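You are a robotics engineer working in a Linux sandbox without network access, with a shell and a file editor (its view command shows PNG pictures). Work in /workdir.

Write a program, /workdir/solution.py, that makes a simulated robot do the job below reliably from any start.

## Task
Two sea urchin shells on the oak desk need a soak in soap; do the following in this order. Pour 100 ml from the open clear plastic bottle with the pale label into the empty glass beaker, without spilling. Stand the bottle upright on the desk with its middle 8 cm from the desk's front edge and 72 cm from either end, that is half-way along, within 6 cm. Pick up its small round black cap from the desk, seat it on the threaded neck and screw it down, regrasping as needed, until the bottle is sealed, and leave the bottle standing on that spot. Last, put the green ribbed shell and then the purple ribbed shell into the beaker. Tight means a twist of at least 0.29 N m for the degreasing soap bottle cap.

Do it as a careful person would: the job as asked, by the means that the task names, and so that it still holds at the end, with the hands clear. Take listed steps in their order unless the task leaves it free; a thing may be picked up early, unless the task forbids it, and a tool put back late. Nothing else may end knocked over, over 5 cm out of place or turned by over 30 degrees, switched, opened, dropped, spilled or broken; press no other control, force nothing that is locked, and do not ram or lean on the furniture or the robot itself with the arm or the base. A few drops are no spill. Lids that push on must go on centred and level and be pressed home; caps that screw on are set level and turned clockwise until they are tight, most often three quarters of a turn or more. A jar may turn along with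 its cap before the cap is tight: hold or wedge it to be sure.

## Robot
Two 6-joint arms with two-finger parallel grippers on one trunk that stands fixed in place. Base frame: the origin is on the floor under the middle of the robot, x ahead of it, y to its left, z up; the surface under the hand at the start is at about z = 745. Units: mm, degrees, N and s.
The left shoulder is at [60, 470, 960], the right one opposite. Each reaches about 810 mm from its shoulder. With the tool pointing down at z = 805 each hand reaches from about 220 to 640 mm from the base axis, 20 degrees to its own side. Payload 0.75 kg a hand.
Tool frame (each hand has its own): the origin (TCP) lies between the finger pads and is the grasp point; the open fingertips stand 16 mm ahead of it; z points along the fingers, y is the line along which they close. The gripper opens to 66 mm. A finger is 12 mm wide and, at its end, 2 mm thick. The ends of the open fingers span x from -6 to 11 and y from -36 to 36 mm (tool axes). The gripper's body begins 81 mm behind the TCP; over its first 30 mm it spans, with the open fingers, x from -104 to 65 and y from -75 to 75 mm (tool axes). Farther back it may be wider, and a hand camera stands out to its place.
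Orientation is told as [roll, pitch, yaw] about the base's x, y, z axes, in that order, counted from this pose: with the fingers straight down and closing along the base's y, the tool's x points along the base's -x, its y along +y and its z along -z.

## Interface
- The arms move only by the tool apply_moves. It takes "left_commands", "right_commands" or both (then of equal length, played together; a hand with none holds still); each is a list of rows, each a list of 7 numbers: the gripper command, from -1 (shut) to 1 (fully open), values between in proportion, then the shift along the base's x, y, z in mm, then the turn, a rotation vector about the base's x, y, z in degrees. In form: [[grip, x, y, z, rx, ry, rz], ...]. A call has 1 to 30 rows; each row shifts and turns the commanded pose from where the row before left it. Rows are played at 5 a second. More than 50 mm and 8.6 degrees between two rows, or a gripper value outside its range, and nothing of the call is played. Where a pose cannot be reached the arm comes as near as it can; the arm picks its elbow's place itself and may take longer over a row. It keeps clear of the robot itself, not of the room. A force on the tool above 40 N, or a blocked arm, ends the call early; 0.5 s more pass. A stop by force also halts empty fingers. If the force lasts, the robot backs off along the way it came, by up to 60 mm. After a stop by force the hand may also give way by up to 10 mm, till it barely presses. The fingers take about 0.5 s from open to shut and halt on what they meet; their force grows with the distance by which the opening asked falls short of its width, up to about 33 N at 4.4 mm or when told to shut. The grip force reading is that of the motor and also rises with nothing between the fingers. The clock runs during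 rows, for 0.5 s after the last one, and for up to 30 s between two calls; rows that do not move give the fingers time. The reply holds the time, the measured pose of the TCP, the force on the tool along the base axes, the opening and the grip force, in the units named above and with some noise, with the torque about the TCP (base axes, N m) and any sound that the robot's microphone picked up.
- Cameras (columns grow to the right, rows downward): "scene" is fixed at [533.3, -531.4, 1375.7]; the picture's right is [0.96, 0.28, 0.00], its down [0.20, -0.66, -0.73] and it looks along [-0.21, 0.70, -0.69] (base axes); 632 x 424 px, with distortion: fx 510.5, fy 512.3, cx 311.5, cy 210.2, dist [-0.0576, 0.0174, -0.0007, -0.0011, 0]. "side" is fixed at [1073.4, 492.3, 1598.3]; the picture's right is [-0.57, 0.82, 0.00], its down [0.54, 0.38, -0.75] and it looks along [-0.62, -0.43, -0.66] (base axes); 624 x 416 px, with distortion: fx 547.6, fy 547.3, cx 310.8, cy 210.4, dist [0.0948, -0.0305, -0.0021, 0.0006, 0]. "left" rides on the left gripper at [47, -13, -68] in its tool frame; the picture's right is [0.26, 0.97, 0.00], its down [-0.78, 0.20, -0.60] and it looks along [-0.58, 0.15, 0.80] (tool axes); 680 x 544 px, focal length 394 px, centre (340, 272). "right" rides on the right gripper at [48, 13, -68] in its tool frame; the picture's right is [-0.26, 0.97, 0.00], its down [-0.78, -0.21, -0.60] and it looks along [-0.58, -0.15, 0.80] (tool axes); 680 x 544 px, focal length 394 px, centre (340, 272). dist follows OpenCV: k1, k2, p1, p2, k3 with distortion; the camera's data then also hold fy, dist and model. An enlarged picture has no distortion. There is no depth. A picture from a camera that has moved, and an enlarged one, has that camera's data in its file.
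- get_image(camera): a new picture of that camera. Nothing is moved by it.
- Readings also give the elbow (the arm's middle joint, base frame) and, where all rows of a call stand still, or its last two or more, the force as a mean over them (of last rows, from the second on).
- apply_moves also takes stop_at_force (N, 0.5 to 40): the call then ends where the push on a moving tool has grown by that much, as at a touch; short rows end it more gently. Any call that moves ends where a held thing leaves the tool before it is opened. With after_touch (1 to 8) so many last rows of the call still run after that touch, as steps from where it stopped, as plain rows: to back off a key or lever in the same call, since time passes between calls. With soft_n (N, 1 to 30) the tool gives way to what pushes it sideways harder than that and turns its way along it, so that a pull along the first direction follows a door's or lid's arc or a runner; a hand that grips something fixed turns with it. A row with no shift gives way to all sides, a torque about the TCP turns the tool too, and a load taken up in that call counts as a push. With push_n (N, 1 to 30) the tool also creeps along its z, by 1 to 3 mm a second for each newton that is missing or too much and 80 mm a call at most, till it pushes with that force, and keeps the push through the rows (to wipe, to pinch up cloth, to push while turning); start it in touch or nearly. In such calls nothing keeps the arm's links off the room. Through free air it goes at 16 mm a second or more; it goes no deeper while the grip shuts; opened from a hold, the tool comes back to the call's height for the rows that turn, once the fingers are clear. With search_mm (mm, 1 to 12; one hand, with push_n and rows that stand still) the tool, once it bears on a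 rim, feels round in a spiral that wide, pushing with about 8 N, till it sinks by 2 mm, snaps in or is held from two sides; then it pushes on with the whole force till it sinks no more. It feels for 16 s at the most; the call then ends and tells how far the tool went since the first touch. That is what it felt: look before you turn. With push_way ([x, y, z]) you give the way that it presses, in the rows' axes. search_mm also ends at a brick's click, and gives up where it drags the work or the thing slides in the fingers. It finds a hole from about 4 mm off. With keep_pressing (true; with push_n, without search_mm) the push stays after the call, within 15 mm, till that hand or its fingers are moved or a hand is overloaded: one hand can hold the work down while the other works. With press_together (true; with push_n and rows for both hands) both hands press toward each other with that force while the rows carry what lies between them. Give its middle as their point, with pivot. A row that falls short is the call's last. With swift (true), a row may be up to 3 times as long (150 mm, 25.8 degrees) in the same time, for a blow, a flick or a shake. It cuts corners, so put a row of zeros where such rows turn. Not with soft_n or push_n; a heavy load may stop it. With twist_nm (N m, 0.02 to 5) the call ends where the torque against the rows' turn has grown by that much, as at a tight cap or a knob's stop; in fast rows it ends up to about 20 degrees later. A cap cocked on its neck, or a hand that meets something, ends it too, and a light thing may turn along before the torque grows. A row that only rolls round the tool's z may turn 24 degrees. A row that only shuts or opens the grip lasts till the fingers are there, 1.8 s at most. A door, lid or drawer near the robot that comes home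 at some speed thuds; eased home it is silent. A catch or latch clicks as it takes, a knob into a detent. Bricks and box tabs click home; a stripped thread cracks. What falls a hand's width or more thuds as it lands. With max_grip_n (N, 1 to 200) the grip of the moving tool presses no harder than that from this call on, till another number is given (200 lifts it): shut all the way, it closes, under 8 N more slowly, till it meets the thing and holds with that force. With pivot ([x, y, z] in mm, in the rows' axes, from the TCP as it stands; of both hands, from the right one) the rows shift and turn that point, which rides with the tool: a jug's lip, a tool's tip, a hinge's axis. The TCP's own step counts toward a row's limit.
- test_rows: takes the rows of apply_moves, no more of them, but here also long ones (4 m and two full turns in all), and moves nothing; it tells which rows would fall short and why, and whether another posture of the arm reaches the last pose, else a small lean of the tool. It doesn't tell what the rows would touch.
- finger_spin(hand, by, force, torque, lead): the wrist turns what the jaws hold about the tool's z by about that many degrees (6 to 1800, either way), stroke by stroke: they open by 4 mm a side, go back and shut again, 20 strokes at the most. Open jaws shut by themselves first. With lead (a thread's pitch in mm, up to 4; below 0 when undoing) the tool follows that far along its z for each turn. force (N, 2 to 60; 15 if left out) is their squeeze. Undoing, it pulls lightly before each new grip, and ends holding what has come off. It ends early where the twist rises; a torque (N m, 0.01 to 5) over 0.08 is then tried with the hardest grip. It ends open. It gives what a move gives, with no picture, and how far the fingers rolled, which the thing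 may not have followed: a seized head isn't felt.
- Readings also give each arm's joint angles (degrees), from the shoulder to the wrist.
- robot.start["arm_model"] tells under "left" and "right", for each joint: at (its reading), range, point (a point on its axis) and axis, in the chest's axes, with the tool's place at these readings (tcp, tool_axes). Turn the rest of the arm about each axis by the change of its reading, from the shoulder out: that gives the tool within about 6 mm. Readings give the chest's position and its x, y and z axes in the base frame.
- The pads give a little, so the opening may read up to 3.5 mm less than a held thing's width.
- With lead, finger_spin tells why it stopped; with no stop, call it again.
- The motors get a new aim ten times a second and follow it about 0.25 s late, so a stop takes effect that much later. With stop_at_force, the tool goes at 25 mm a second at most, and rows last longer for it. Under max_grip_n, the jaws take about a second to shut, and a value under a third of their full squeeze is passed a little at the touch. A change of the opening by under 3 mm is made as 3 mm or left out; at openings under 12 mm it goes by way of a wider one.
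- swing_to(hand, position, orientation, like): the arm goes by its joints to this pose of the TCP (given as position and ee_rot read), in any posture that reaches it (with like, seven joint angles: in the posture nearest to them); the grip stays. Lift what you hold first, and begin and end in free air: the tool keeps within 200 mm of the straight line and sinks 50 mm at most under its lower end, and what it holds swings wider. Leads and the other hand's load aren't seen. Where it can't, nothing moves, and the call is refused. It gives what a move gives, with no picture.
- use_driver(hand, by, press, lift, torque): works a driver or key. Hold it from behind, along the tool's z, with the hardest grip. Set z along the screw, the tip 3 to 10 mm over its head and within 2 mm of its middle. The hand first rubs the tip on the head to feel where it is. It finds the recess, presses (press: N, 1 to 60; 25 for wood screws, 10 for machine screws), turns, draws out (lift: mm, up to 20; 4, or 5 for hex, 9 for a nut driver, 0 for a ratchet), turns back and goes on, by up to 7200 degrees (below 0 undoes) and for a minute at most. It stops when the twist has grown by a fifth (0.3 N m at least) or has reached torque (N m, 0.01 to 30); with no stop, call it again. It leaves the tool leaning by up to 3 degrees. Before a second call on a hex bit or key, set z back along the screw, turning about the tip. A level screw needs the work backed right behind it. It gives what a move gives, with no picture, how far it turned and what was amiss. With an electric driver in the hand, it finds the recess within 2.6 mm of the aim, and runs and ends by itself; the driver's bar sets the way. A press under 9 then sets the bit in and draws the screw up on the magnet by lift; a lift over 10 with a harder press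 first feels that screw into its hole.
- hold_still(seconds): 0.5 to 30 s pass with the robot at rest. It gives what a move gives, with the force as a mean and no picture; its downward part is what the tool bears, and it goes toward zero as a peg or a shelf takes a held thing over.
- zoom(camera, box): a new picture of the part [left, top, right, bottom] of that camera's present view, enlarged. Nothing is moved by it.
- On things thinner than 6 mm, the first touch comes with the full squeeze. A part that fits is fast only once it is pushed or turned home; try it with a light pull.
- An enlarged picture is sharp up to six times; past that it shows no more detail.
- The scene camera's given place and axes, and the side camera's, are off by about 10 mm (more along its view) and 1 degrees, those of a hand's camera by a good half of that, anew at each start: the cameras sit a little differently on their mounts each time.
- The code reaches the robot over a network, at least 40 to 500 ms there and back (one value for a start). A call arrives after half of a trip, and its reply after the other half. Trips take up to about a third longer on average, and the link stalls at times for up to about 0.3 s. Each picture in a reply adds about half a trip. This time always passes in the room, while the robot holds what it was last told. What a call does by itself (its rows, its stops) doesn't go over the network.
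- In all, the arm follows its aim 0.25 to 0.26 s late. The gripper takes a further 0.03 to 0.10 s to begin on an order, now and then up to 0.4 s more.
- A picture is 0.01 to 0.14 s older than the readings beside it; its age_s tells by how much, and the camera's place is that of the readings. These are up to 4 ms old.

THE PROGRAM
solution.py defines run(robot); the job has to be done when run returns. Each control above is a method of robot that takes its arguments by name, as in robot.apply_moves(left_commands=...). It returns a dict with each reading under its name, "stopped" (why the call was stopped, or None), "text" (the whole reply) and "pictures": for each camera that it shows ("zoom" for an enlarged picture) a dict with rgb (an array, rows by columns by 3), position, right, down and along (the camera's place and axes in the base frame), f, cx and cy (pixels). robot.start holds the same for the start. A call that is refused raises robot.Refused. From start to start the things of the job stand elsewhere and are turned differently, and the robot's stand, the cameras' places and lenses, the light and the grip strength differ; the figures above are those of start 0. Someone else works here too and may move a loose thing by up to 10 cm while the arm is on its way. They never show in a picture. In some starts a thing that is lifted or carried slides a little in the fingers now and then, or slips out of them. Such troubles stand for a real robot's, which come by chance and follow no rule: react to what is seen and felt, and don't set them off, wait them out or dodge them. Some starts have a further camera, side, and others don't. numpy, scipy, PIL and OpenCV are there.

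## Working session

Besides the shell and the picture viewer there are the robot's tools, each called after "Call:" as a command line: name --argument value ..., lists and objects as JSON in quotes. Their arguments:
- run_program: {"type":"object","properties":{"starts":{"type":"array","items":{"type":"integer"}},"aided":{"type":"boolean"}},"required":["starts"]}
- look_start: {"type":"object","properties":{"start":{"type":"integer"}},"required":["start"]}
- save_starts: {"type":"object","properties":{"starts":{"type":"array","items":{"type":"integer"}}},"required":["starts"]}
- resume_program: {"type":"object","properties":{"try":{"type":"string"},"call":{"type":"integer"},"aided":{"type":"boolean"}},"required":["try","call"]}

Start 0 reads:
t: 0.0
left_position: [364.8, 205.4, 1045.2]
left_ee_rot: [0.5, 0.5, 0.0]
left_force: [-0.4, 0.8, -0.8]
left_moment: [0.01, 0.03, 0.04]
left_width: 65.9
left_gripper_force: 0.0
left_joint angles: [41.0, 9.1, 0.0, 81.3, 0.0, 90.4, 40.9]
left_elbow: [140.1, 399.9, 1246.8]
right_position: [337.5, -107.8, 1045.7]
right_ee_rot: [-0.5, 0.3, 0.0]
right_force: [0.0, -0.3, 0.9]
right_moment: [-0.02, 0.01, -0.02]
right_width: 65.9
right_gripper_force: 0.1
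right_joint angles: [52.6, 20.1, 0.0, 65.2, 0.0, 95.3, 52.5]
right_elbow: [156.9, -344.3, 1221.0]
chest position: [-0.0, -0.1, 960.0]
chest axes: [[1.0, 0.0, 0.0], [0.0, 1.0, 0.0], [0.0, 0.0, 1.0]]
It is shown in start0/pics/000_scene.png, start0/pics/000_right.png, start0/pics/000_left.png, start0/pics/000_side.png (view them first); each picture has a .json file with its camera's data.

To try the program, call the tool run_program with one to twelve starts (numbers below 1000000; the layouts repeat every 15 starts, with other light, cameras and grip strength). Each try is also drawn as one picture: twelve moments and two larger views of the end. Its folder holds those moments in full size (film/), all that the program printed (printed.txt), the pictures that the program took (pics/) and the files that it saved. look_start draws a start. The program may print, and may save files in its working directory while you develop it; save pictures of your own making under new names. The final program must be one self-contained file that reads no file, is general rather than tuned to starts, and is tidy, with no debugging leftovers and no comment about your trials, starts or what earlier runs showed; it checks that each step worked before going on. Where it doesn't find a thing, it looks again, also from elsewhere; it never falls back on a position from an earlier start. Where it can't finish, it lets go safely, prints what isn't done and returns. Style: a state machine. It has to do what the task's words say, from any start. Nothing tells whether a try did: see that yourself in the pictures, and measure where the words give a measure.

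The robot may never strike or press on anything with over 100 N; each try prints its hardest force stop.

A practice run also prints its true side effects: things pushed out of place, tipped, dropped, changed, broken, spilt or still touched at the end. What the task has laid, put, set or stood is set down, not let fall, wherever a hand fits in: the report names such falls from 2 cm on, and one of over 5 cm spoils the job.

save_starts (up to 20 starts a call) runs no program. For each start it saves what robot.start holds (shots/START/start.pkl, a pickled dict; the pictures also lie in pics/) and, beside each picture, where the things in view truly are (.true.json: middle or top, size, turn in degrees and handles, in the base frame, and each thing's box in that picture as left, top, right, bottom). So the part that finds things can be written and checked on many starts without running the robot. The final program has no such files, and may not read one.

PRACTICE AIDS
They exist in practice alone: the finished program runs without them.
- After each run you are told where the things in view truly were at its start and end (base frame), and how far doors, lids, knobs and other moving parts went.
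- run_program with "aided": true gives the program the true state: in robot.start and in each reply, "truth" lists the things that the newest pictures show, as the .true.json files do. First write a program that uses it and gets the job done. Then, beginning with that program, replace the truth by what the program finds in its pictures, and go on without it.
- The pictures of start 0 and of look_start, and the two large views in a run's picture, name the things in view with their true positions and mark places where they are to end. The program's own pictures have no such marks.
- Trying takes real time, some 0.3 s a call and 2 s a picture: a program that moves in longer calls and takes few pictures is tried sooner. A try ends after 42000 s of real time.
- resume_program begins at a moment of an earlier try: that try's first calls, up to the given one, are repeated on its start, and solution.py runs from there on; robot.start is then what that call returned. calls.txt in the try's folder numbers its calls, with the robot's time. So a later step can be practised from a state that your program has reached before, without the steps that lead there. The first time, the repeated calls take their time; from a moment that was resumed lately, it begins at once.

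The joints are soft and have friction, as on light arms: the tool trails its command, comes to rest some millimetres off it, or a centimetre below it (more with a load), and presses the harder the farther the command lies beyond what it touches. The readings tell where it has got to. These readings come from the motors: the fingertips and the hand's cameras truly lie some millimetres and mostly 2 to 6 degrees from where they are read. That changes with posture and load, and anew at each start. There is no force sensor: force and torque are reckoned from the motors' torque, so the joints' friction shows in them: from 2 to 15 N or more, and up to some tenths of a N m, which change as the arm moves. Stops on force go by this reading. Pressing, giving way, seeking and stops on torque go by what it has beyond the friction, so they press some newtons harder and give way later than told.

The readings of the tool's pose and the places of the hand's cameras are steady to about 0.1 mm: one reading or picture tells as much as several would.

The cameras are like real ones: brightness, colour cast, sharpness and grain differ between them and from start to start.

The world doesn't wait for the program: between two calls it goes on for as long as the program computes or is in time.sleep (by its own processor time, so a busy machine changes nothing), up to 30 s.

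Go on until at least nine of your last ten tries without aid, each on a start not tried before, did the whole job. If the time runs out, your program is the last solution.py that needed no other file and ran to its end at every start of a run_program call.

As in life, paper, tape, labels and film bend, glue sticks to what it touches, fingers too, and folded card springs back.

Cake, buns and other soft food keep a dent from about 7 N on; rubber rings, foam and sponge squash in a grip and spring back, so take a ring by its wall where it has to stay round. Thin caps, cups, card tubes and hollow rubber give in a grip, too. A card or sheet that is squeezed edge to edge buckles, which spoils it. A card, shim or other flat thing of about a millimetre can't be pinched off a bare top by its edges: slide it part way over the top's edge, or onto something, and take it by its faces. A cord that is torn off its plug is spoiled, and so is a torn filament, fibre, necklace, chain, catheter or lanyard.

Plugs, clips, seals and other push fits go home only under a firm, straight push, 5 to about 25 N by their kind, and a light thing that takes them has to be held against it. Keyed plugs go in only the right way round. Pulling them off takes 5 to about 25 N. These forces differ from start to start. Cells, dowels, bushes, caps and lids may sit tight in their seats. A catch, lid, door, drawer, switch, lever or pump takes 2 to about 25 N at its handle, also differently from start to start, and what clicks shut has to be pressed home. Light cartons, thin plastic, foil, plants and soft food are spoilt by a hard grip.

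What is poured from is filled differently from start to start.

```bash
cd /workdir; ls -laR . | head -50; cat start0/pics/*.json; nproc; python3 -V; pip list 2>/dev/null
```

```text
.:
total 16
drwxr-xr-x  4 agent agent 4096 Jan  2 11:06 .
drwxr-xr-x 22 root  root  4096 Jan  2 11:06 ..
drwxr-xr-x  2 agent agent 4096 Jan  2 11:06 pics
drwxr-xr-x  3 agent agent 4096 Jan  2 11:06 start0

./pics:
total 8
drwxr-xr-x 2 agent agent 4096 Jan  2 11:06 .
drwxr-xr-x 4 agent agent 4096 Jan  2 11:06 ..

./start0:
total 12
drwxr-xr-x 3 agent agent 4096 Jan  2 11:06 .
drwxr-xr-x 4 agent agent 4096 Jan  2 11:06 ..
drwxr-xr-x 2 agent agent 4096 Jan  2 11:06 pics

./start0/pics:
total 1896
drwxr-xr-x 2 agent agent   4096 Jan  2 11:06 .
drwxr-xr-x 3 agent agent   4096 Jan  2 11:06 ..
-rw-r--r-- 1 agent agent    194 Jan  1  1970 000_left.json
-rw-r--r-- 1 agent agent 529094 Jan  1  1970 000_left.png
-rw-r--r-- 1 agent agent    195 Jan  1  1970 000_right.json
-rw-r--r-- 1 agent agent 512185 Jan  1  1970 000_right.png
-rw-r--r-- 1 agent agent    274 Jan  1  1970 000_scene.json
-rw-r--r-- 1 agent agent 436659 Jan  1  1970 000_scene.png
-rw-r--r-- 1 agent agent    275 Jan  1  1970 000_side.json
-rw-r--r-- 1 agent agent 427542 Jan  1  1970 000_side.png
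{"position": [317.9, 190.6, 1113.9], "right": [-0.2554, 0.9668, 0.0111], "down": [0.782, 0.1998, 0.5904], "along": [0.5685, 0.1596, -0.807], "f": 394.5, "cx": 340.0, "cy": 272.0, "age_s": 0.051}{"position": [288.8, -94.5, 1112.5], "right": [0.256, 0.9666, -0.0103], "down": [0.7796, -0.2002, 0.5934], "along": [0.5715, -0.16, -0.8048], "f": 394.5, "cx": 340.0, "cy": 272.0, "age_s": 0.024}{"position": [533.3, -531.4, 1375.7], "right": [0.9587, 0.2844, 0.0], "down": [0.195, -0.6574, -0.7279], "along": [-0.207, 0.6979, -0.6857], "f": 510.5, "cx": 311.5, "cy": 210.2, "fy": 512.3, "dist": [-0.0576, 0.0174, -0.0007, -0.0011, 0], "model": "radial", "age_s": 0.083}{"position": [1073.4, 492.3, 1598.3], "right": [-0.5701, 0.8216, 0.0], "down": [0.5433, 0.377, -0.7501], "along": [-0.6162, -0.4276, -0.6613], "f": 547.6, "cx": 310.8, "cy": 210.4, "fy": 547.3, "dist": [0.0948, -0.0305, -0.0021, 0.0006, 0], "model": "radial", "age_s": 0.088}2
Python 3.13.15
```

View /workdir/start0/pics/000_scene.png

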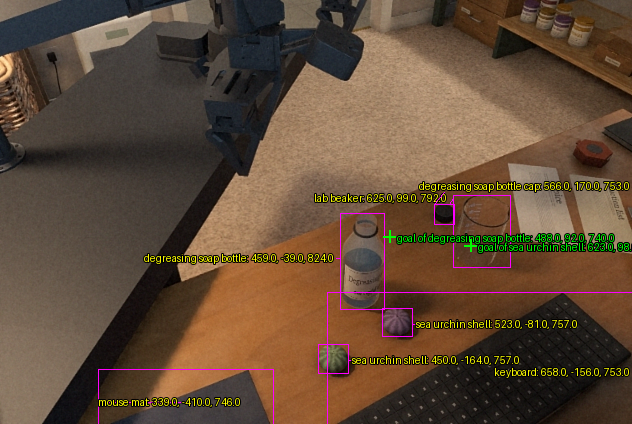

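View /workdir/start0/pics/000_right.png

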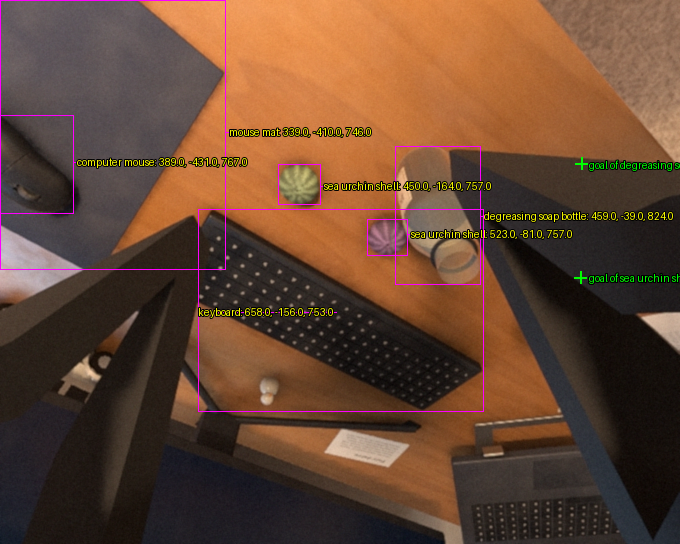

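View /workdir/start0/pics/000_left.png

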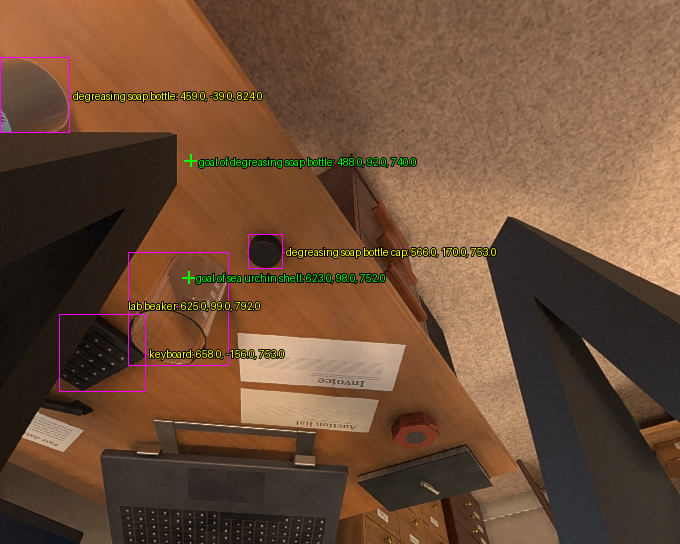

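View /workdir/start0/pics/000_side.png

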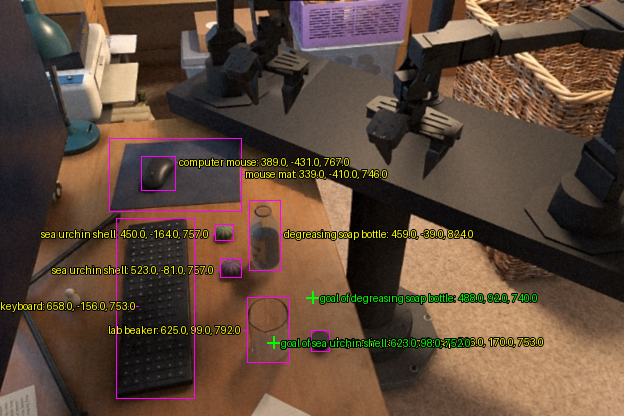

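Call:
save_starts --starts '[0,1,2,3,4,5,6,7,8,9,10,11,12,13,14,15,16,17,18,19]'

```text
shots/0: start.pkl, pics/000_scene.true.json, pics/000_right.true.json, pics/000_left.true.json, pics/000_side.true.json
shots/1: start.pkl, pics/000_scene.true.json, pics/000_right.true.json, pics/000_left.true.json, pics/000_side.true.json
shots/2: start.pkl, pics/000_scene.true.json, pics/000_right.true.json, pics/000_left.true.json, pics/000_side.true.json
shots/3: start.pkl, pics/000_scene.true.json, pics/000_right.true.json, pics/000_left.true.json, pics/000_side.true.json
shots/4: start.pkl, pics/000_scene.true.json, pics/000_right.true.json, pics/000_left.true.json, pics/000_side.true.json
shots/5: start.pkl, pics/000_scene.true.json, pics/000_right.true.json, pics/000_left.true.json, pics/000_side.true.json
shots/6: start.pkl, pics/000_scene.true.json, pics/000_right.true.json, pics/000_left.true.json, pics/000_side.true.json
shots/7: start.pkl, pics/000_scene.true.json, pics/000_right.true.json, pics/000_left.true.json, pics/000_side.true.json
shots/8: start.pkl, pics/000_scene.true.json, pics/000_right.true.json, pics/000_left.true.json, pics/000_side.true.json
shots/9: start.pkl, pics/000_scene.true.json, pics/000_right.true.json, pics/000_left.true.json, pics/000_side.true.json
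shots/10: start.pkl, pics/000_scene.true.json, pics/000_right.true.json, pics/000_left.true.json, pics/000_side.true.json
shots/11: start.pkl, pics/000_scene.true.json, pics/000_right.true.json, pics/000_left.true.json, pics/000_side.true.json
shots/12: start.pkl, pics/000_scene.true.json, pics/000_right.true.json, pics/000_left.true.json, pics/000_side.true.json
shots/13: start.pkl, pics/000_scene.true.json, pics/000_right.true.json, pics/000_left.true.json, pics/000_side.true.json
shots/14: start.pkl, pics/000_scene.true.json, pics/000_right.true.json, pics/000_left.true.json, pics/000_side.true.json
shots/15: start.pkl, pics/000_scene.true.json, pics/000_right.true.json, pics/000_left.true.json, pics/000_side.true.json
shots/16: start.pkl, pics/000_scene.true.json, pics/000_right.true.json, pics/000_left.true.json, pics/000_side.true.json
shots/17: start.pkl, pics/000_scene.true.json, pics/000_right.true.json, pics/000_left.true.json, pics/000_side.true.json
shots/18: start.pkl, pics/000_scene.true.json, pics/000_right.true.json, pics/000_left.true.json, pics/000_side.true.json
shots/19: start.pkl, pics/000_scene.true.json, pics/000_right.true.json, pics/000_left.true.json, pics/000_side.true.json
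```

```bash
cd /workdir; ls shots/0 shots/0/pics; cat shots/0/pics/000_scene.true.json; echo; cat shots/0/pics/000_left.true.json; python3 -c "
import pickle,pprint
s=pickle.load(open('shots/0/start.pkl','rb'))
for k,v in s.items():
    if k=='pictures':
        for c,p in v.items(): print(c,{a:(b if a!='rgb' else b.shape) for a,b in p.items()})
    else: print(k,':',v)
"; python3 -c "import cv2,scipy,numpy,PIL;print(cv2.__version__,scipy.__version__,numpy.__version__,PIL.__version__)"; python3 -c "import matplotlib"; python3 -c "import torch"; python3 -c "import sklearn"; which gcc g++; free -g
```

```text
shots/0:
pics
start.pkl

shots/0/pics:
000_left.json
000_left.png
000_left.true.json
000_right.json
000_right.png
000_right.true.json
000_scene.json
000_scene.png
000_scene.true.json
000_side.json
000_side.png
000_side.true.json
{"time_s": 0.0, "things": [{"name": "degreasing soap bottle", "centre": [459.0, -39.0, 824.0], "size": [60.0, 60.0, 158.0], "yaw": 43.0, "tilt": 0, "foot_top_z": [745.0, 903.0], "box": [340, 213, 384, 309]}, {"name": "lab beaker", "centre": [625.0, 99.0, 792.0], "size": [75.0, 71.0, 95.0], "yaw": -152.0, "tilt": 0, "foot_top_z": [745.0, 840.0], "box": [453, 195, 510, 267]}, {"name": "desk top", "top": [672.0, -92.0, 745.0], "size": [1400.0, 640.0], "yaw": -135.0}, {"name": "sea urchin shell", "centre": [450.0, -164.0, 757.0], "size": [41.0, 41.0, 24.0], "yaw": 66.0, "tilt": 0, "foot_top_z": [745.0, 768.0], "box": [318, 344, 348, 373]}, {"name": "sea urchin shell", "centre": [523.0, -81.0, 757.0], "size": [43.0, 43.0, 25.0], "yaw": 39.0, "tilt": 0, "foot_top_z": [745.0, 770.0], "box": [382, 308, 412, 336]}, {"name": "degreasing soap bottle cap", "centre": [566.0, 170.0, 753.0], "size": [34.0, 34.0, 16.0], "yaw": -135.0, "tilt": 0, "foot_top_z":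 [745.0, 761.0], "box": [434, 204, 454, 224]}, {"name": "mouse mat", "centre": [339.0, -410.0, 746.0], "size": [270.0, 300.0, 3.0], "yaw": -139.0, "tilt": 0, "foot_top_z": [745.0, 748.0], "box": [98, 369, 273, 430]}, {"name": "computer mouse", "centre": [389.0, -431.0, 767.0], "size": [63.0, 112.0, 38.0], "yaw": -65.0, "tilt": 0, "foot_top_z": [748.0, 786.0]}, {"name": "keyboard", "centre": [658.0, -156.0, 753.0], "size": [420.0, 125.0, 16.0], "yaw": -134.0, "tilt": 0, "foot_top_z": [745.0, 761.0], "box": [327, 292, 632, 430]}]}
{"time_s": 0.0, "things": [{"name": "degreasing soap bottle", "centre": [459.0, -39.0, 824.0], "size": [60.0, 60.0, 158.0], "yaw": 43.0, "tilt": 0, "foot_top_z": [745.0, 903.0], "box": [0, 57, 69, 132]}, {"name": "lab beaker", "centre": [625.0, 99.0, 792.0], "size": [75.0, 71.0, 95.0], "yaw": -152.0, "tilt": 0, "foot_top_z": [745.0, 840.0], "box": [128, 252, 228, 365]}, {"name": "desk top", "top": [672.0, -92.0, 745.0], "size": [1400.0, 640.0], "yaw": -135.0}, {"name": "sea urchin shell", "centre": [450.0, -164.0, 757.0], "size": [41.0, 41.0, 24.0], "yaw": 66.0, "tilt": 0, "foot_top_z": [745.0, 768.0]}, {"name": "sea urchin shell", "centre": [523.0, -81.0, 757.0], "size": [43.0, 43.0, 25.0], "yaw": 39.0, "tilt": 0, "foot_top_z": [745.0, 770.0]}, {"name": "degreasing soap bottle cap", "centre": [566.0, 170.0, 753.0], "size": [34.0, 34.0, 16.0], "yaw": -135.0, "tilt": 0, "foot_top_z": [745.0, 761.0], "box": [248, 234, 282, 268]}, {"name": "mouse mat", "centre": [339.0, -410.0, 746.0], "size": [270.0, 300.0, 3.0], "yaw": -139.0, "tilt": 0, "foot_top_z": [745.0, 748.0]}, {"name": "computer mouse", "centre": [389.0, -431.0, 767.0], "size": [63.0, 112.0, 38.0], "yaw": -65.0, "tilt": 0, "foot_top_z": [748.0, 786.0]}, {"name": "keyboard", "centre": [658.0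, -156.0, 753.0], "size": [420.0, 125.0, 16.0], "yaw": -134.0, "tilt": 0, "foot_top_z": [745.0, 761.0], "box": [59, 314, 145, 391]}]}stopped : None
text : t: 0.0
left_position: [364.8, 205.4, 1045.2]
left_ee_rot: [0.5, 0.5, 0.0]
left_force: [-0.4, 0.8, -0.8]
left_moment: [0.01, 0.03, 0.04]
left_width: 65.9
left_gripper_force: 0.0
left_joint angles: [41.0, 9.1, 0.0, 81.3, 0.0, 90.4, 40.9]
left_elbow: [140.1, 399.9, 1246.8]
right_position: [337.5, -107.8, 1045.7]
right_ee_rot: [-0.5, 0.3, 0.0]
right_force: [0.0, -0.3, 0.9]
right_moment: [-0.02, 0.01, -0.02]
right_width: 65.9
right_gripper_force: 0.1
right_joint angles: [52.6, 20.1, 0.0, 65.2, 0.0, 95.3, 52.5]
right_elbow: [156.9, -344.3, 1221.0]
chest position: [-0.0, -0.1, 960.0]
chest axes: [[1.0, 0.0, 0.0], [0.0, 1.0, 0.0], [0.0, 0.0, 1.0]]
t : 0.0
left_position : [364.8, 205.4, 1045.2]
left_ee_rot : [0.5, 0.5, 0.0]
left_force : [-0.4, 0.8, -0.8]
left_moment : [0.01, 0.03, 0.04]
left_width : 65.9
left_gripper_force : 0.0
left_joint angles : [41.0, 9.1, 0.0, 81.3, 0.0, 90.4, 40.9]
left_elbow : [140.1, 399.9, 1246.8]
right_position : [337.5, -107.8, 1045.7]
right_ee_rot : [-0.5, 0.3, 0.0]
right_force : [0.0, -0.3, 0.9]
right_moment : [-0.02, 0.01, -0.02]
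right_width : 65.9
right_gripper_force : 0.1
right_joint angles : [52.6, 20.1, 0.0, 65.2, 0.0, 95.3, 52.5]
right_elbow : [156.9, -344.3, 1221.0]
chest position : [-0.0, -0.1, 960.0]
chest axes : [[1.0, 0.0, 0.0], [0.0, 1.0, 0.0], [0.0, 0.0, 1.0]]
scene {'position': array([ 533.3, -531.4, 1375.7]), 'right': array([0.9587, 0.2844, 0.    ]), 'down': array([ 0.195 , -0.6574, -0.7279]), 'along': array([-0.207 ,  0.6979, -0.6857]), 'f': 510.5, 'cx': 311.5, 'cy': 210.2, 'fy': 512.3, 'dist': array([-0.0576,  0.0174, -0.0007, -0.0011,  0.    ]), 'model': 'radial', 'age_s': 0.083, 'rgb': (424, 632, 3)}
right {'position': array([ 288.8,  -94.5, 1112.5]), 'right': array([ 0.256 ,  0.9666, -0.0103]), 'down': array([ 0.7796, -0.2002,  0.5934]), 'along': array([ 0.5715, -0.16  , -0.8048]), 'f': 394.5, 'cx': 340.0, 'cy': 272.0, 'age_s': 0.024, 'rgb': (544, 680, 3)}
left {'position': array([ 317.9,  190.6, 1113.9]), 'right': array([-0.2554,  0.9668,  0.0111]), 'down': array([0.782 , 0.1998, 0.5904]), 'along': array([ 0.5685,  0.1596, -0.807 ]), 'f': 394.5, 'cx': 340.0, 'cy': 272.0, 'age_s': 0.051, 'rgb': (544, 680, 3)}
side {'position': array([1073.4,  492.3, 1598.3]), 'right': array([-0.5701,  0.8216,  0.    ]), 'down': array([ 0.5433,  0.377 , -0.7501]), 'along': array([-0.6162, -0.4276, -0.6613]), 'f': 547.6, 'cx': 310.8, 'cy': 210.4, 'fy': 547.3, 'dist': array([ 0.0948, -0.0305, -0.0021,  0.0006,  0.    ]), 'model': 'radial', 'age_s': 0.088, 'rgb': (416, 624, 3)}
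arm_model : {'left': {'at': [40.99, 9.09, 0.0, 81.25, -0.02, 90.42, 40.91], 'range': [[-175.0, 175.0], [-104.0, 70.0], [0.0, 0.0], [2.0, 178.0], [-175.0, 175.0], [-105.0, 126.0], [-175.0, 175.0]], 'point': [[60.0, 470.0, -48.0], [60.0, 470.0, 0.0], [60.0, 470.0, 0.0], [140.2, 400.3, 286.8], [291.1, 269.2, 285.6], [366.6, 203.6, 285.0], [365.6, 204.5, 180.3]], 'axis': [[0.0, 0.0, -1.0], [0.6559, 0.7549, 0.0], [0.0, 0.0, 0.0], [0.6559, 0.7549, 0.0], [-0.7548, 0.6559, 0.0061], [0.6559, 0.7549, 0.0004], [0.0099, -0.009, 0.9999]], 'slides': [False, False, False, False, False, False, False], 'tcp': [364.7, 205.4, 85.3], 'tool_axes': [[-1.0, 0.0006, 0.0091], [0.0006, 1.0, 0.009], [-0.0091, 0.009, -0.9999]]}, 'right': {'at': [52.56, 20.15, 0.0, 65.22, -0.01, 95.25, 52.53], 'range': [[-175.0, 175.0], [-104.0, 70.0], [0.0, 0.0], [2.0, 178.0], [-175.0, 175.0], [-105.0, 126.0], [-175.0, 175.0]], 'point': [[60.0, -470.0, -48.1], [60.0, -470.0, 0.0], [60.0, -470.0, 0.0], [156.8, -343.6, 261.1], [278.0, -185.3, 277.3], [338.6, -106.1, 285.4], [337.9, -107.0, 180.6]], 'axis': [[0.0, 0.0, 1.0], [-0.794, 0.6079, 0.0], [0.0, 0.0, 0.0], [-0.794, 0.6079, 0.0], [0.6059, 0.7914, 0.0808], [-0.794, 0.6079, -0.0002], [-0.0064, -0.0086, -0.9999]], 'slides': [False, False, False, False, False, False, False], 'tcp': [337.4, -107.9, 85.6], 'tool_axes': [[-1.0, 0.0003, 0.0056], [0.0002, 1.0, -0.0086], [-0.0056, -0.0086, -0.9999]]}}
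4.12.0 1.16.1 2.3.5 12.3.0
               total        used        free      shared  buff/cache   available
Mem:               3           0           3           0           0           3
Swap:              0           0           0Traceback (most recent call last):
  File "<string>", line 1, in <module>
    import matplotlib
ModuleNotFoundError: No module named 'matplotlib'
Traceback (most recent call last):
  File "<string>", line 1, in <module>
    import torch
ModuleNotFoundError: No module named 'torch'
Traceback (most recent call last):
  File "<string>", line 1, in <module>
    import sklearn
ModuleNotFoundError: No module named 'sklearn'
which: no gcc in (/usr/local/sbin:/usr/local/bin:/usr/sbin:/usr/bin:/sbin:/bin)
which: no g++ in (/usr/local/sbin:/usr/local/bin:/usr/sbin:/usr/bin:/sbin:/bin)
```

```bash
cd /workdir; mkdir -p tools view; cat > tools/summ.py <<'E'
import pickle,json,glob,sys,numpy as np
for s in sorted(int(x.split('/')[1]) for x in glob.glob('shots/*')):
    st=pickle.load(open(f'shots/{s}/start.pkl','rb'))
    th={}
    for f in glob.glob(f'shots/{s}/pics/*.true.json'):
        for t in json.load(open(f))['things']:
            th[(t['name'],tuple(t.get('centre',t.get('top'))))]=t
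    print('== start',s,list(st['pictures']),'L',st['left_position'],'R',st['right_position'],'chest',st['chest position'], 'scene',st['pictures']['scene']['position'],st['pictures']['scene']['rgb'].shape, st['arm_model']['left']['point'][1])
    for k,t in sorted(th.items()):
        print('   ',k[0],k[1],t['size'],t['yaw'],t.get('tilt'))
E
python3 tools/summ.py
```

```text
== start 0 ['scene', 'right', 'left', 'side'] L [364.8, 205.4, 1045.2] R [337.5, -107.8, 1045.7] chest [-0.0, -0.1, 960.0] scene [ 533.3 -531.4 1375.7] (424, 632, 3) [60.0, 470.0, 0.0]
    computer mouse (389.0, -431.0, 767.0) [63.0, 112.0, 38.0] -65.0 0
    degreasing soap bottle (459.0, -39.0, 824.0) [60.0, 60.0, 158.0] 43.0 0
    degreasing soap bottle cap (566.0, 170.0, 753.0) [34.0, 34.0, 16.0] -135.0 0
    desk top (672.0, -92.0, 745.0) [1400.0, 640.0] -135.0 None
    keyboard (658.0, -156.0, 753.0) [420.0, 125.0, 16.0] -134.0 0
    lab beaker (625.0, 99.0, 792.0) [75.0, 71.0, 95.0] -152.0 0
    mouse mat (339.0, -410.0, 746.0) [270.0, 300.0, 3.0] -139.0 0
    sea urchin shell (450.0, -164.0, 757.0) [41.0, 41.0, 24.0] 66.0 0
    sea urchin shell (523.0, -81.0, 757.0) [43.0, 43.0, 25.0] 39.0 0
== start 1 ['scene', 'right', 'left', 'side'] L [390.5, 375.5, 1075.5] R [289.8, -6.5, 1043.3] chest [0.1, 0.1, 960.0] scene [ 465.  -436.4 1385.8] (424, 632, 3) [60.0, 470.0, 0.0]
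    degreasing soap bottle (397.0, 89.0, 824.0) [60.0, 60.0, 158.0] 49.0 0
    degreasing soap bottle cap (380.0, 320.0, 753.0) [34.0, 34.0, 16.0] -90.0 0
    desk top (640.0, 210.0, 745.0) [1400.0, 640.0] -90.0 NoneTraceback (most recent call last):
  File "/workdir/tools/summ.py", line 10, in <module>
    print('   ',k[0],k[1],t['size'],t['yaw'],t.get('tilt'))
                          ~^^^^^^^^
KeyError: 'size'
```

```bash
cd /workdir; cat > tools/mont.py <<'E'
import sys,cv2,numpy as np
def mont(files,out,cols,w=None,labels=None):
    ims=[cv2.imread(f) if isinstance(f,str) else f for f in files]
    if w: ims=[cv2.resize(i,(w,int(i.shape[0]*w/i.shape[1])),interpolation=cv2.INTER_AREA if w<i.shape[1] else cv2.INTER_CUBIC) for i in ims]
    H=max(i.shape[0] for i in ims);W=max(i.shape[1] for i in ims)
    rows=(len(ims)+cols-1)//cols
    M=np.zeros((rows*H,cols*W,3),np.uint8)
    for k,i in enumerate(ims):
        r,c=divmod(k,cols);M[r*H:r*H+i.shape[0],c*W:c*W+i.shape[1]]=i
        lab=labels[k] if labels else (files[k][-32:] if isinstance(files[k],str) else str(k))
        cv2.putText(M,lab,(c*W+3,r*H+14),0,0.45,(0,255,255),1)
    cv2.imwrite(out,M)
if __name__=='__main__':
    mont(sys.argv[4:],sys.argv[1],int(sys.argv[2]),int(sys.argv[3]) or None)
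E
python3 tools/mont.py view/a.png 3 0 $(for i in 0 1 2 3 4 5 6 7 8; do echo shots/$i/pics/000_scene.png; done); python3 tools/mont.py view/b.png 3 0 $(for i in 9 10 11 12 13 14 15 16 17; do echo shots/$i/pics/000_scene.png; done)
```

```text
(no output)
```

```bash
cd /workdir; sed -i "s/print('   ',k\[0\],k\[1\],t\['size'\],t\['yaw'\],t.get('tilt'))/print('   ',k[0],k[1],t.get('size',t),t.get('yaw'))/" tools/summ.py; python3 tools/summ.py | cut -c1-260
```

```text
== start 0 ['scene', 'right', 'left', 'side'] L [364.8, 205.4, 1045.2] R [337.5, -107.8, 1045.7] chest [-0.0, -0.1, 960.0] scene [ 533.3 -531.4 1375.7] (424, 632, 3) [60.0, 470.0, 0.0]
    computer mouse (389.0, -431.0, 767.0) [63.0, 112.0, 38.0] -65.0
    degreasing soap bottle (459.0, -39.0, 824.0) [60.0, 60.0, 158.0] 43.0
    degreasing soap bottle cap (566.0, 170.0, 753.0) [34.0, 34.0, 16.0] -135.0
    desk top (672.0, -92.0, 745.0) [1400.0, 640.0] -135.0
    keyboard (658.0, -156.0, 753.0) [420.0, 125.0, 16.0] -134.0
    lab beaker (625.0, 99.0, 792.0) [75.0, 71.0, 95.0] -152.0
    mouse mat (339.0, -410.0, 746.0) [270.0, 300.0, 3.0] -139.0
    sea urchin shell (450.0, -164.0, 757.0) [41.0, 41.0, 24.0] 66.0
    sea urchin shell (523.0, -81.0, 757.0) [43.0, 43.0, 25.0] 39.0
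== start 1 ['scene', 'right', 'left', 'side'] L [390.5, 375.5, 1075.5] R [289.8, -6.5, 1043.3] chest [0.1, 0.1, 960.0] scene [ 465.  -436.4 1385.8] (424, 632, 3) [60.0, 470.0, 0.0]
    degreasing soap bottle (397.0, 89.0, 824.0) [60.0, 60.0, 158.0] 49.0
    degreasing soap bottle cap (380.0, 320.0, 753.0) [34.0, 34.0, 16.0] -90.0
    desk top (640.0, 210.0, 745.0) [1400.0, 640.0] -90.0
    earbud case lid (389.0, 700.0, 765.0) {'name': 'earbud case lid', 'centre': [389.0, 700.0, 765.0], 'handles': [[356.0, 693.0, 765.0]], 'moves': 'turns', 'axis': [-0.21, 0.98, 0.0], 'pivot': [421.0, 707.0, 762.0], 'now': -0.0, 'shut_open': [0.0, 110.0], 'bo
    folded invoice (435.0, 505.0, 745.0) {'name': 'folded invoice', 'centre': [435.0, 505.0, 745.0], 'corners': [[549.0, 476.0, 745.0], [380.0, 609.0, 745.0], [321.0, 534.0, 745.0], [490.0, 401.0, 745.0]], 'top_z': 746.0, 'own_corners': [[321.0, 534.0, 745.0],
    lab beaker (510.0, 349.0, 792.0) [75.0, 71.0, 95.0] -56.0
    leaflet (510.0, 585.0, 745.0) {'name': 'leaflet', 'centre': [510.0, 585.0, 745.0], 'corners': [[614.0, 553.0, 745.0], [461.0, 682.0, 745.0], [406.0, 617.0, 745.0], [559.0, 488.0, 745.0]], 'top_z': 746.0, 'own_corners': [[406.0, 617.0, 745.0], [559.0, 488.0
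    sea urchin shell (506.0, -53.0, 757.0) [41.0, 41.0, 24.0] -96.0
    sea urchin shell (555.0, 114.0, 757.0) [43.0, 43.0, 25.0] 70.0
== start 2 ['scene', 'right', 'left', 'side'] L [312.0, 168.3, 1114.9] R [336.1, -109.5, 1044.7] chest [0.1, -0.1, 960.0] scene [ 989.4   89.9 1307.9] (424, 632, 3) [60.0, 470.0, 0.0]
    computer mouse (389.0, -431.0, 767.0) [63.0, 112.0, 38.0] -65.0
    degreasing soap bottle (430.0, -4.0, 824.0) [60.0, 60.0, 158.0] -11.0
    degreasing soap bottle cap (566.0, 170.0, 753.0) [34.0, 34.0, 16.0] -135.0
    desk top (672.0, -92.0, 745.0) [1400.0, 640.0] -135.0
    keyboard (658.0, -156.0, 753.0) [420.0, 125.0, 16.0] -134.0
    lab beaker (547.0, 20.0, 792.0) [75.0, 71.0, 95.0] 39.0
    mouse mat (339.0, -410.0, 746.0) [270.0, 300.0, 3.0] -139.0
    sea urchin shell (349.0, -168.0, 757.0) [41.0, 41.0, 24.0] -42.0
    sea urchin shell (503.0, -81.0, 757.0) [43.0, 43.0, 25.0] 104.0
== start 3 ['scene', 'right', 'left', 'side'] L [264.0, 381.6, 1115.8] R [290.5, 3.3, 1043.3] chest [-0.1, 0.0, 960.0] scene [ -98.4  366.  1497.1] (424, 632, 3) [60.0, 470.0, 0.0]
    degreasing soap bottle (419.0, 256.0, 824.0) [60.0, 60.0, 158.0] 137.0
    degreasing soap bottle cap (330.0, 320.0, 753.0) [34.0, 34.0, 16.0] -90.0
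    desk top (590.0, 210.0, 745.0) [1400.0, 640.0] -90.0
    folded invoice (385.0, 505.0, 745.0) {'name': 'folded invoice', 'centre': [385.0, 505.0, 745.0], 'corners': [[499.0, 476.0, 745.0], [330.0, 609.0, 745.0], [271.0, 534.0, 745.0], [440.0, 401.0, 745.0]], 'top_z': 746.0, 'own_corners': [[271.0, 534.0, 745.0],
    lab beaker (510.0, 262.0, 792.0) [75.0, 71.0, 95.0] -90.0
    sea urchin shell (444.0, 22.0, 757.0) [41.0, 41.0, 24.0] -6.0
    sea urchin shell (445.0, 124.0, 757.0) [43.0, 43.0, 25.0] 112.0
== start 4 ['scene', 'right', 'left', 'side'] L [272.7, 226.2, 1141.1] R [288.4, -31.1, 1044.3] chest [-0.1, -0.0, 960.0] scene [ 817.   -81.5 1449.2] (424, 632, 3) [60.0, 470.0, 0.0]
    degreasing soap bottle (449.0, 250.0, 824.0) [60.0, 60.0, 158.0] -173.0
    degreasing soap bottle cap (380.0, 270.0, 753.0) [34.0, 34.0, 16.0] -90.0
    desk top (640.0, 160.0, 745.0) [1400.0, 640.0] -90.0
    lab beaker (534.0, 135.0, 792.0) [75.0, 71.0, 95.0] 9.0
    sea urchin shell (425.0, 85.0, 757.0) [43.0, 43.0, 25.0] -5.0
    sea urchin shell (458.0, -26.0, 757.0) [41.0, 41.0, 24.0] -39.0
== start 5 ['scene', 'right', 'left', 'side'] L [374.7, 349.3, 1076.4] R [289.3, -14.3, 1044.1] chest [0.0, 0.0, 959.9] scene [-174.4  498.5 1320.6] (424, 632, 3) [60.0, 470.0, 0.0]
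    degreasing soap bottle (373.0, 69.0, 824.0) [60.0, 60.0, 158.0] 59.0
    degreasing soap bottle cap (380.0, 270.0, 753.0) [34.0, 34.0, 16.0] -90.0
    desk top (640.0, 160.0, 745.0) [1400.0, 640.0] -90.0
    earbud case (390.0, 650.0, 753.0) [72.0, 62.0, 17.0] -78.0
    earbud case lid (389.0, 650.0, 765.0) {'name': 'earbud case lid', 'centre': [389.0, 650.0, 765.0], 'handles': [[356.0, 643.0, 765.0]], 'moves': 'turns', 'axis': [-0.21, 0.98, 0.0], 'pivot': [421.0, 657.0, 762.0], 'now': -0.0, 'shut_open': [0.0, 110.0], 'bo
    folded invoice (435.0, 455.0, 745.0) {'name': 'folded invoice', 'centre': [435.0, 455.0, 745.0], 'corners': [[549.0, 426.0, 745.0], [380.0, 559.0, 745.0], [321.0, 484.0, 745.0], [491.0, 351.0, 745.0]], 'top_z': 746.0, 'own_corners': [[321.0, 484.0, 745.0],
    lab beaker (525.0, 296.0, 792.0) [75.0, 71.0, 95.0] -101.0
    leaflet (510.0, 535.0, 745.0) {'name': 'leaflet', 'centre': [510.0, 535.0, 745.0], 'corners': [[614.0, 503.0, 745.0], [461.0, 632.0, 745.0], [406.0, 567.0, 745.0], [559.0, 438.0, 745.0]], 'top_z': 746.0, 'own_corners': [[406.0, 567.0, 745.0], [559.0, 438.0
    sea urchin shell (463.0, 88.0, 757.0) [41.0, 41.0, 24.0] 167.0
    sea urchin shell (518.0, 150.0, 757.0) [43.0, 43.0, 25.0] 98.0
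== start 6 ['scene', 'right', 'left', 'side'] L [288.2, 33.3, 1044.5] R [309.3, -171.8, 1100.6] chest [0.0, 0.1, 960.0] scene [ 251.7 -632.8 1380.8] (424, 632, 3) [60.0, 470.0, 0.0]
    degreasing soap bottle (439.0, -120.0, 824.0) [60.0, 60.0, 158.0] 2.0
    degreasing soap bottle cap (566.0, 99.0, 753.0) [34.0, 34.0, 16.0] -135.0
    desk top (672.0, -163.0, 745.0) [1400.0, 640.0] -135.0
    lab beaker (601.0, -107.0, 792.0) [75.0, 71.0, 95.0] 41.0
    sea urchin shell (438.0, -282.0, 757.0) [41.0, 41.0, 24.0] 111.0
    sea urchin shell (522.0, -185.0, 757.0) [43.0, 43.0, 25.0] -111.0
== start 7 ['scene', 'right', 'left', 'side'] L [317.3, 424.1, 1086.2] R [290.3, 2.3, 1044.2] chest [0.2, -0.1, 960.1] scene [ 900.  -125.9 1349.3] (424, 632, 3) [60.0, 470.0, 0.0]
    degreasing soap bottle (393.0, 246.0, 824.0) [60.0, 60.0, 158.0] 46.0
    degreasing soap bottle cap (380.0, 320.0, 753.0) [34.0, 34.0, 16.0] -90.0
    desk top (640.0, 210.0, 745.0) [1400.0, 640.0] -90.0
    earbud case (390.0, 700.0, 753.0) [72.0, 62.0, 17.0] -78.0
    earbud case lid (389.0, 700.0, 765.0) {'name': 'earbud case lid', 'centre': [389.0, 700.0, 765.0], 'handles': [[356.0, 693.0, 765.0]], 'moves': 'turns', 'axis': [-0.21, 0.98, 0.0], 'pivot': [421.0, 707.0, 762.0], 'now': -0.0, 'shut_open': [0.0, 110.0], 'bo
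    folded invoice (435.0, 505.0, 745.0) {'name': 'folded invoice', 'centre': [435.0, 505.0, 745.0], 'corners': [[549.0, 476.0, 745.0], [380.0, 609.0, 745.0], [321.0, 534.0, 745.0], [490.0, 401.0, 745.0]], 'top_z': 746.0, 'own_corners': [[321.0, 534.0, 745.0],
    lab beaker (525.0, 279.0, 792.0) [75.0, 71.0, 95.0] -102.0
    leaflet (510.0, 585.0, 745.0) {'name': 'leaflet', 'centre': [510.0, 585.0, 745.0], 'corners': [[614.0, 553.0, 745.0], [461.0, 682.0, 745.0], [406.0, 617.0, 745.0], [559.0, 488.0, 745.0]], 'top_z': 746.0, 'own_corners': [[406.0, 617.0, 745.0], [559.0, 488.0
    sea urchin shell (475.0, 21.0, 757.0) [41.0, 41.0, 24.0] 90.0
    sea urchin shell (554.0, 42.0, 757.0) [43.0, 43.0, 25.0] -134.0
== start 8 ['scene', 'right', 'left', 'side'] L [399.3, 312.1, 1072.2] R [290.6, -6.1, 1043.6] chest [0.0, -0.2, 960.0] scene [ 755.  -308.4 1388.3] (424, 632, 3) [60.0, 470.0, 0.0]
    degreasing soap bottle (431.0, 148.0, 824.0) [60.0, 60.0, 158.0] -82.0
    degreasing soap bottle cap (380.0, 270.0, 753.0) [34.0, 34.0, 16.0] -90.0
    desk top (640.0, 160.0, 745.0) [1400.0, 640.0] -90.0
    folded invoice (435.0, 455.0, 745.0) {'name': 'folded invoice', 'centre': [435.0, 455.0, 745.0], 'corners': [[549.0, 426.0, 745.0], [380.0, 559.0, 745.0], [321.0, 484.0, 745.0], [490.0, 351.0, 745.0]], 'top_z': 746.0, 'own_corners': [[321.0, 484.0, 745.0],
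    lab beaker (541.0, 299.0, 792.0) [75.0, 71.0, 95.0] 5.0
    leaflet (510.0, 535.0, 745.0) {'name': 'leaflet', 'centre': [510.0, 535.0, 745.0], 'corners': [[614.0, 503.0, 745.0], [461.0, 632.0, 745.0], [406.0, 567.0, 745.0], [559.0, 438.0, 745.0]], 'top_z': 746.0, 'own_corners': [[406.0, 567.0, 745.0], [559.0, 438.0
    sea urchin shell (463.0, 44.0, 757.0) [43.0, 43.0, 25.0] 149.0
    sea urchin shell (528.0, -48.0, 757.0) [41.0, 41.0, 24.0] 167.0
== start 9 ['scene', 'right', 'left', 'side'] L [292.0, 200.9, 1117.6] R [289.1, -20.9, 1043.9] chest [-0.1, -0.0, 959.9] scene [ 733.6 -284.  1447.4] (424, 632, 3) [60.0, 470.0, 0.0]
    degreasing soap bottle (496.0, 107.0, 824.0) [60.0, 60.0, 158.0] -128.0
    degreasing soap bottle cap (430.0, 270.0, 753.0) [34.0, 34.0, 16.0] -90.0
    desk top (690.0, 160.0, 745.0) [1400.0, 640.0] -90.0
    lab beaker (587.0, 247.0, 792.0) [75.0, 71.0, 95.0] -141.0
    sea urchin shell (471.0, 0.0, 757.0) [41.0, 41.0, 24.0] -169.0
    sea urchin shell (546.0, -20.0, 757.0) [43.0, 43.0, 25.0] -138.0
== start 10 ['scene', 'right', 'left', 'side'] L [301.3, 290.8, 1137.8] R [289.7, -11.3, 1044.0] chest [0.1, -0.2, 960.3] scene [ 703.9  761.5 1746.8] (424, 632, 3) [60.0, 470.0, 0.0]
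    degreasing soap bottle (390.0, 48.0, 824.0) [60.0, 60.0, 158.0] 37.0
    degreasing soap bottle cap (330.0, 320.0, 753.0) [34.0, 34.0, 16.0] -90.0
    desk top (590.0, 210.0, 745.0) [1400.0, 640.0] -90.0
    lab beaker (433.0, 253.0, 792.0) [75.0, 71.0, 95.0] -115.0
    sea urchin shell (428.0, 143.0, 757.0) [43.0, 43.0, 25.0] 105.0
    sea urchin shell (487.0, 0.0, 757.0) [41.0, 41.0, 24.0] -124.0
== start 11 ['scene', 'right', 'left', 'side'] L [289.9, 4.8, 1043.3] R [399.0, -294.9, 1079.9] chest [0.1, -0.1, 959.9] scene [ 455.8  312.3 1488.4] (424, 632, 3) [60.0, 470.0, 0.0]
    china chick (654.0, -449.0, 766.0) [24.0, 24.0, 42.0] -135.0
    degreasing soap bottle (427.0, -188.0, 824.0) [60.0, 60.0, 158.0] -167.0
    degreasing soap bottle cap (460.0, -7.0, 753.0) [34.0, 34.0, 16.0] -135.0
    desk top (566.0, -269.0, 745.0) [1400.0, 640.0] -135.0
    keyboard (552.0, -332.0, 753.0) [420.0, 125.0, 16.0] -134.0
    lab beaker (521.0, -63.0, 792.0) [75.0, 71.0, 95.0] 96.0
    sea urchin shell (337.0, -248.0, 757.0) [41.0, 41.0, 24.0] -32.0
    sea urchin shell (418.0, -291.0, 757.0) [43.0, 43.0, 25.0] -135.0
    wide monitor (678.0, -508.0, 981.0) [820.0, 253.0, 478.0] -135.0
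== start 12 ['scene', 'right', 'left', 'side'] L [335.5, 114.4, 1044.6] R [363.3, -208.3, 1046.4] chest [-0.1, -0.1, 960.0] scene [ 777.9  297.7 1390.2] (424, 632, 3) [60.0, 470.0, 0.0]
    computer mouse (389.0, -502.0, 767.0) [63.0, 112.0, 38.0] -65.0
    degreasing soap bottle (392.0, -66.0, 824.0) [60.0, 60.0, 158.0] -62.0
    degreasing soap bottle cap (566.0, 99.0, 753.0) [34.0, 34.0, 16.0] -135.0
    desk top (672.0, -163.0, 745.0) [1400.0, 640.0] -135.0
    keyboard (658.0, -226.0, 753.0) [420.0, 125.0, 16.0] -134.0
    lab beaker (606.0, -68.0, 792.0) [75.0, 71.0, 95.0] 69.0
    mouse mat (340.0, -481.0, 746.0) [270.0, 300.0, 3.0] -139.0
    sea urchin shell (405.0, -285.0, 757.0) [41.0, 41.0, 24.0] -108.0
    sea urchin shell (535.0, -176.0, 757.0) [43.0, 43.0, 25.0] 130.0
== start 13 ['scene', 'right', 'left', 'side'] L [322.8, 266.7, 1088.6] R [289.8, 6.2, 1044.1] chest [0.0, 0.3, 960.1] scene [ 285.1  596.  1406.8] (424, 632, 3) [60.0, 470.0, 0.0]
    degreasing soap bottle (384.0, 169.0, 824.0) [60.0, 60.0, 158.0] -142.0
    degreasing soap bottle cap (330.0, 270.0, 753.0) [34.0, 34.0, 16.0] -90.0
    desk top (590.0, 160.0, 745.0) [1400.0, 640.0] -90.0
    folded invoice (385.0, 455.0, 745.0) {'name': 'folded invoice', 'centre': [385.0, 455.0, 745.0], 'corners': [[499.0, 426.0, 745.0], [330.0, 559.0, 745.0], [271.0, 484.0, 745.0], [440.0, 351.0, 745.0]], 'top_z': 746.0, 'own_corners': [[271.0, 484.0, 745.0],
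    lab beaker (501.0, 187.0, 792.0) [75.0, 71.0, 95.0] -95.0
    sea urchin shell (433.0, -16.0, 757.0) [41.0, 41.0, 24.0] -133.0
    sea urchin shell (511.0, 99.0, 757.0) [43.0, 43.0, 25.0] 83.0
== start 14 ['scene', 'right', 'left', 'side'] L [363.3, 407.2, 1102.5] R [394.9, -469.4, 1036.0] chest [0.1, -0.0, 960.0] scene [ 720.2 -578.5 1527.5] (424, 632, 3) [60.0, 470.0, 0.0]
    computer mouse (630.0, -230.0, 767.0) [63.0, 112.0, 38.0] -20.0
    degreasing soap bottle (323.0, 75.0, 824.0) [60.0, 60.0, 158.0] 89.0
    degreasing soap bottle cap (330.0, 320.0, 753.0) [34.0, 34.0, 16.0] -90.0
    desk top (590.0, 210.0, 745.0) [1400.0, 640.0] -90.0
    earbud case lid (339.0, 700.0, 765.0) {'name': 'earbud case lid', 'centre': [339.0, 700.0, 765.0], 'handles': [[306.0, 693.0, 765.0]], 'moves': 'turns', 'axis': [-0.21, 0.98, 0.0], 'pivot': [371.0, 707.0, 762.0], 'now': -0.0, 'shut_open': [0.0, 110.0], 'bo
    folded invoice (385.0, 505.0, 745.0) {'name': 'folded invoice', 'centre': [385.0, 505.0, 745.0], 'corners': [[499.0, 476.0, 745.0], [330.0, 609.0, 745.0], [271.0, 534.0, 745.0], [440.0, 401.0, 745.0]], 'top_z': 746.0, 'own_corners': [[271.0, 534.0, 745.0],
    lab beaker (461.0, 258.0, 792.0) [75.0, 71.0, 95.0] 29.0
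    leaflet (460.0, 585.0, 745.0) {'name': 'leaflet', 'centre': [460.0, 585.0, 745.0], 'corners': [[564.0, 553.0, 745.0], [411.0, 682.0, 745.0], [356.0, 617.0, 745.0], [509.0, 488.0, 745.0]], 'top_z': 746.0, 'own_corners': [[356.0, 617.0, 745.0], [509.0, 488.0
    mouse mat (580.0, -250.0, 746.0) [270.0, 300.0, 3.0] -94.0
    sea urchin shell (420.0, 58.0, 757.0) [41.0, 41.0, 24.0] 84.0
    sea urchin shell (497.0, 110.0, 757.0) [43.0, 43.0, 25.0] -126.0
== start 15 ['scene', 'right', 'left', 'side'] L [272.7, 100.0, 1080.8] R [337.0, -109.0, 1045.4] chest [0.0, -0.0, 960.2] scene [1162.9  322.8 1603.9] (424, 632, 3) [60.0, 470.0, 0.0]
    computer mouse (389.0, -431.0, 767.0) [63.0, 112.0, 38.0] -65.0
    degreasing soap bottle (459.0, -39.0, 824.0) [60.0, 60.0, 158.0] 43.0
    degreasing soap bottle cap (566.0, 170.0, 753.0) [34.0, 34.0, 16.0] -135.0
    desk top (672.0, -92.0, 745.0) [1400.0, 640.0] -135.0
    keyboard (658.0, -156.0, 753.0) [420.0, 125.0, 16.0] -134.0
    lab beaker (625.0, 99.0, 792.0) [75.0, 71.0, 95.0] -152.0
    mouse mat (339.0, -410.0, 746.0) [270.0, 300.0, 3.0] -139.0
    sea urchin shell (450.0, -164.0, 757.0) [41.0, 41.0, 24.0] 66.0
    sea urchin shell (523.0, -81.0, 757.0) [43.0, 43.0, 25.0] 39.0
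== start 16 ['scene', 'right', 'left', 'side'] L [309.1, 282.6, 1154.6] R [289.6, -16.1, 1043.7] chest [0.1, -0.1, 960.0] scene [-106.   347.2 1514.7] (424, 632, 3) [60.0, 470.0, 0.0]
    degreasing soap bottle (397.0, 89.0, 824.0) [60.0, 60.0, 158.0] 48.0
    degreasing soap bottle cap (380.0, 320.0, 753.0) [34.0, 34.0, 16.0] -90.0
    desk top (640.0, 210.0, 745.0) [1400.0, 640.0] -90.0
    lab beaker (510.0, 349.0, 792.0) [75.0, 71.0, 95.0] -56.0
    sea urchin shell (506.0, -53.0, 757.0) [41.0, 41.0, 24.0] -96.0
    sea urchin shell (555.0, 114.0, 757.0) [43.0, 43.0, 25.0] 70.0
== start 17 ['scene', 'right', 'left', 'side'] L [272.5, 99.9, 1094.5] R [324.2, -141.0, 1045.5] chest [-0.1, 0.1, 960.1] scene [ 935.4 -248.4 1336.6] (424, 632, 3) [60.0, 470.0, 0.0]
    computer mouse (389.0, -431.0, 767.0) [63.0, 112.0, 38.0] -65.0
    degreasing soap bottle (430.0, -4.0, 824.0) [60.0, 60.0, 158.0] -11.0
    degreasing soap bottle cap (566.0, 170.0, 753.0) [34.0, 34.0, 16.0] -135.0
    desk top (672.0, -92.0, 745.0) [1400.0, 640.0] -135.0
    keyboard (658.0, -156.0, 753.0) [420.0, 125.0, 16.0] -134.0
    lab beaker (547.0, 20.0, 792.0) [75.0, 71.0, 95.0] 39.0
    mouse mat (339.0, -410.0, 746.0) [270.0, 300.0, 3.0] -139.0
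    sea urchin shell (349.0, -168.0, 757.0) [41.0, 41.0, 24.0] -42.0
    sea urchin shell (503.0, -81.0, 757.0) [43.0, 43.0, 25.0] 104.0
== start 18 ['scene', 'right', 'left', 'side'] L [368.8, 386.6, 1131.2] R [395.5, -471.0, 1035.7] chest [0.1, 0.0, 960.1] scene [ 995.1 -322.  1482.2] (424, 632, 3) [60.0, 470.0, 0.0]
    degreasing soap bottle (419.0, 256.0, 824.0) [60.0, 60.0, 158.0] 137.0
    degreasing soap bottle cap (330.0, 320.0, 753.0) [34.0, 34.0, 16.0] -90.0
    desk top (590.0, 210.0, 745.0) [1400.0, 640.0] -90.0
    folded invoice (385.0, 505.0, 745.0) {'name': 'folded invoice', 'centre': [385.0, 505.0, 745.0], 'corners': [[499.0, 476.0, 745.0], [330.0, 609.0, 745.0], [271.0, 534.0, 745.0], [440.0, 401.0, 745.0]], 'top_z': 746.0, 'own_corners': [[271.0, 534.0, 745.0],
    lab beaker (510.0, 262.0, 792.0) [75.0, 71.0, 95.0] -90.0
    leaflet (460.0, 585.0, 745.0) {'name': 'leaflet', 'centre': [460.0, 585.0, 745.0], 'corners': [[564.0, 553.0, 745.0], [411.0, 682.0, 745.0], [356.0, 617.0, 745.0], [509.0, 488.0, 745.0]], 'top_z': 746.0, 'own_corners': [[356.0, 617.0, 745.0], [509.0, 488.0
    mouse mat (580.0, -250.0, 746.0) [270.0, 300.0, 3.0] -94.0
    sea urchin shell (444.0, 22.0, 757.0) [41.0, 41.0, 24.0] -6.0
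    sea urchin shell (445.0, 124.0, 757.0) [43.0, 43.0, 25.0] 112.0
== start 19 ['scene', 'right', 'left', 'side'] L [292.9, 298.9, 1159.2] R [289.7, -18.1, 1043.9] chest [-0.1, 0.0, 960.0] scene [-158.6  406.9 1369.6] (424, 632, 3) [60.0, 470.0, 0.0]
    degreasing soap bottle (449.0, 250.0, 824.0) [60.0, 60.0, 158.0] -173.0
    degreasing soap bottle cap (380.0, 270.0, 753.0) [34.0, 34.0, 16.0] -90.0
    desk top (640.0, 160.0, 745.0) [1400.0, 640.0] -90.0
    lab beaker (534.0, 135.0, 792.0) [75.0, 71.0, 95.0] 9.0
    sea urchin shell (425.0, 85.0, 757.0) [43.0, 43.0, 25.0] -5.0
    sea urchin shell (458.0, -26.0, 757.0) [41.0, 41.0, 24.0] -39.0
```

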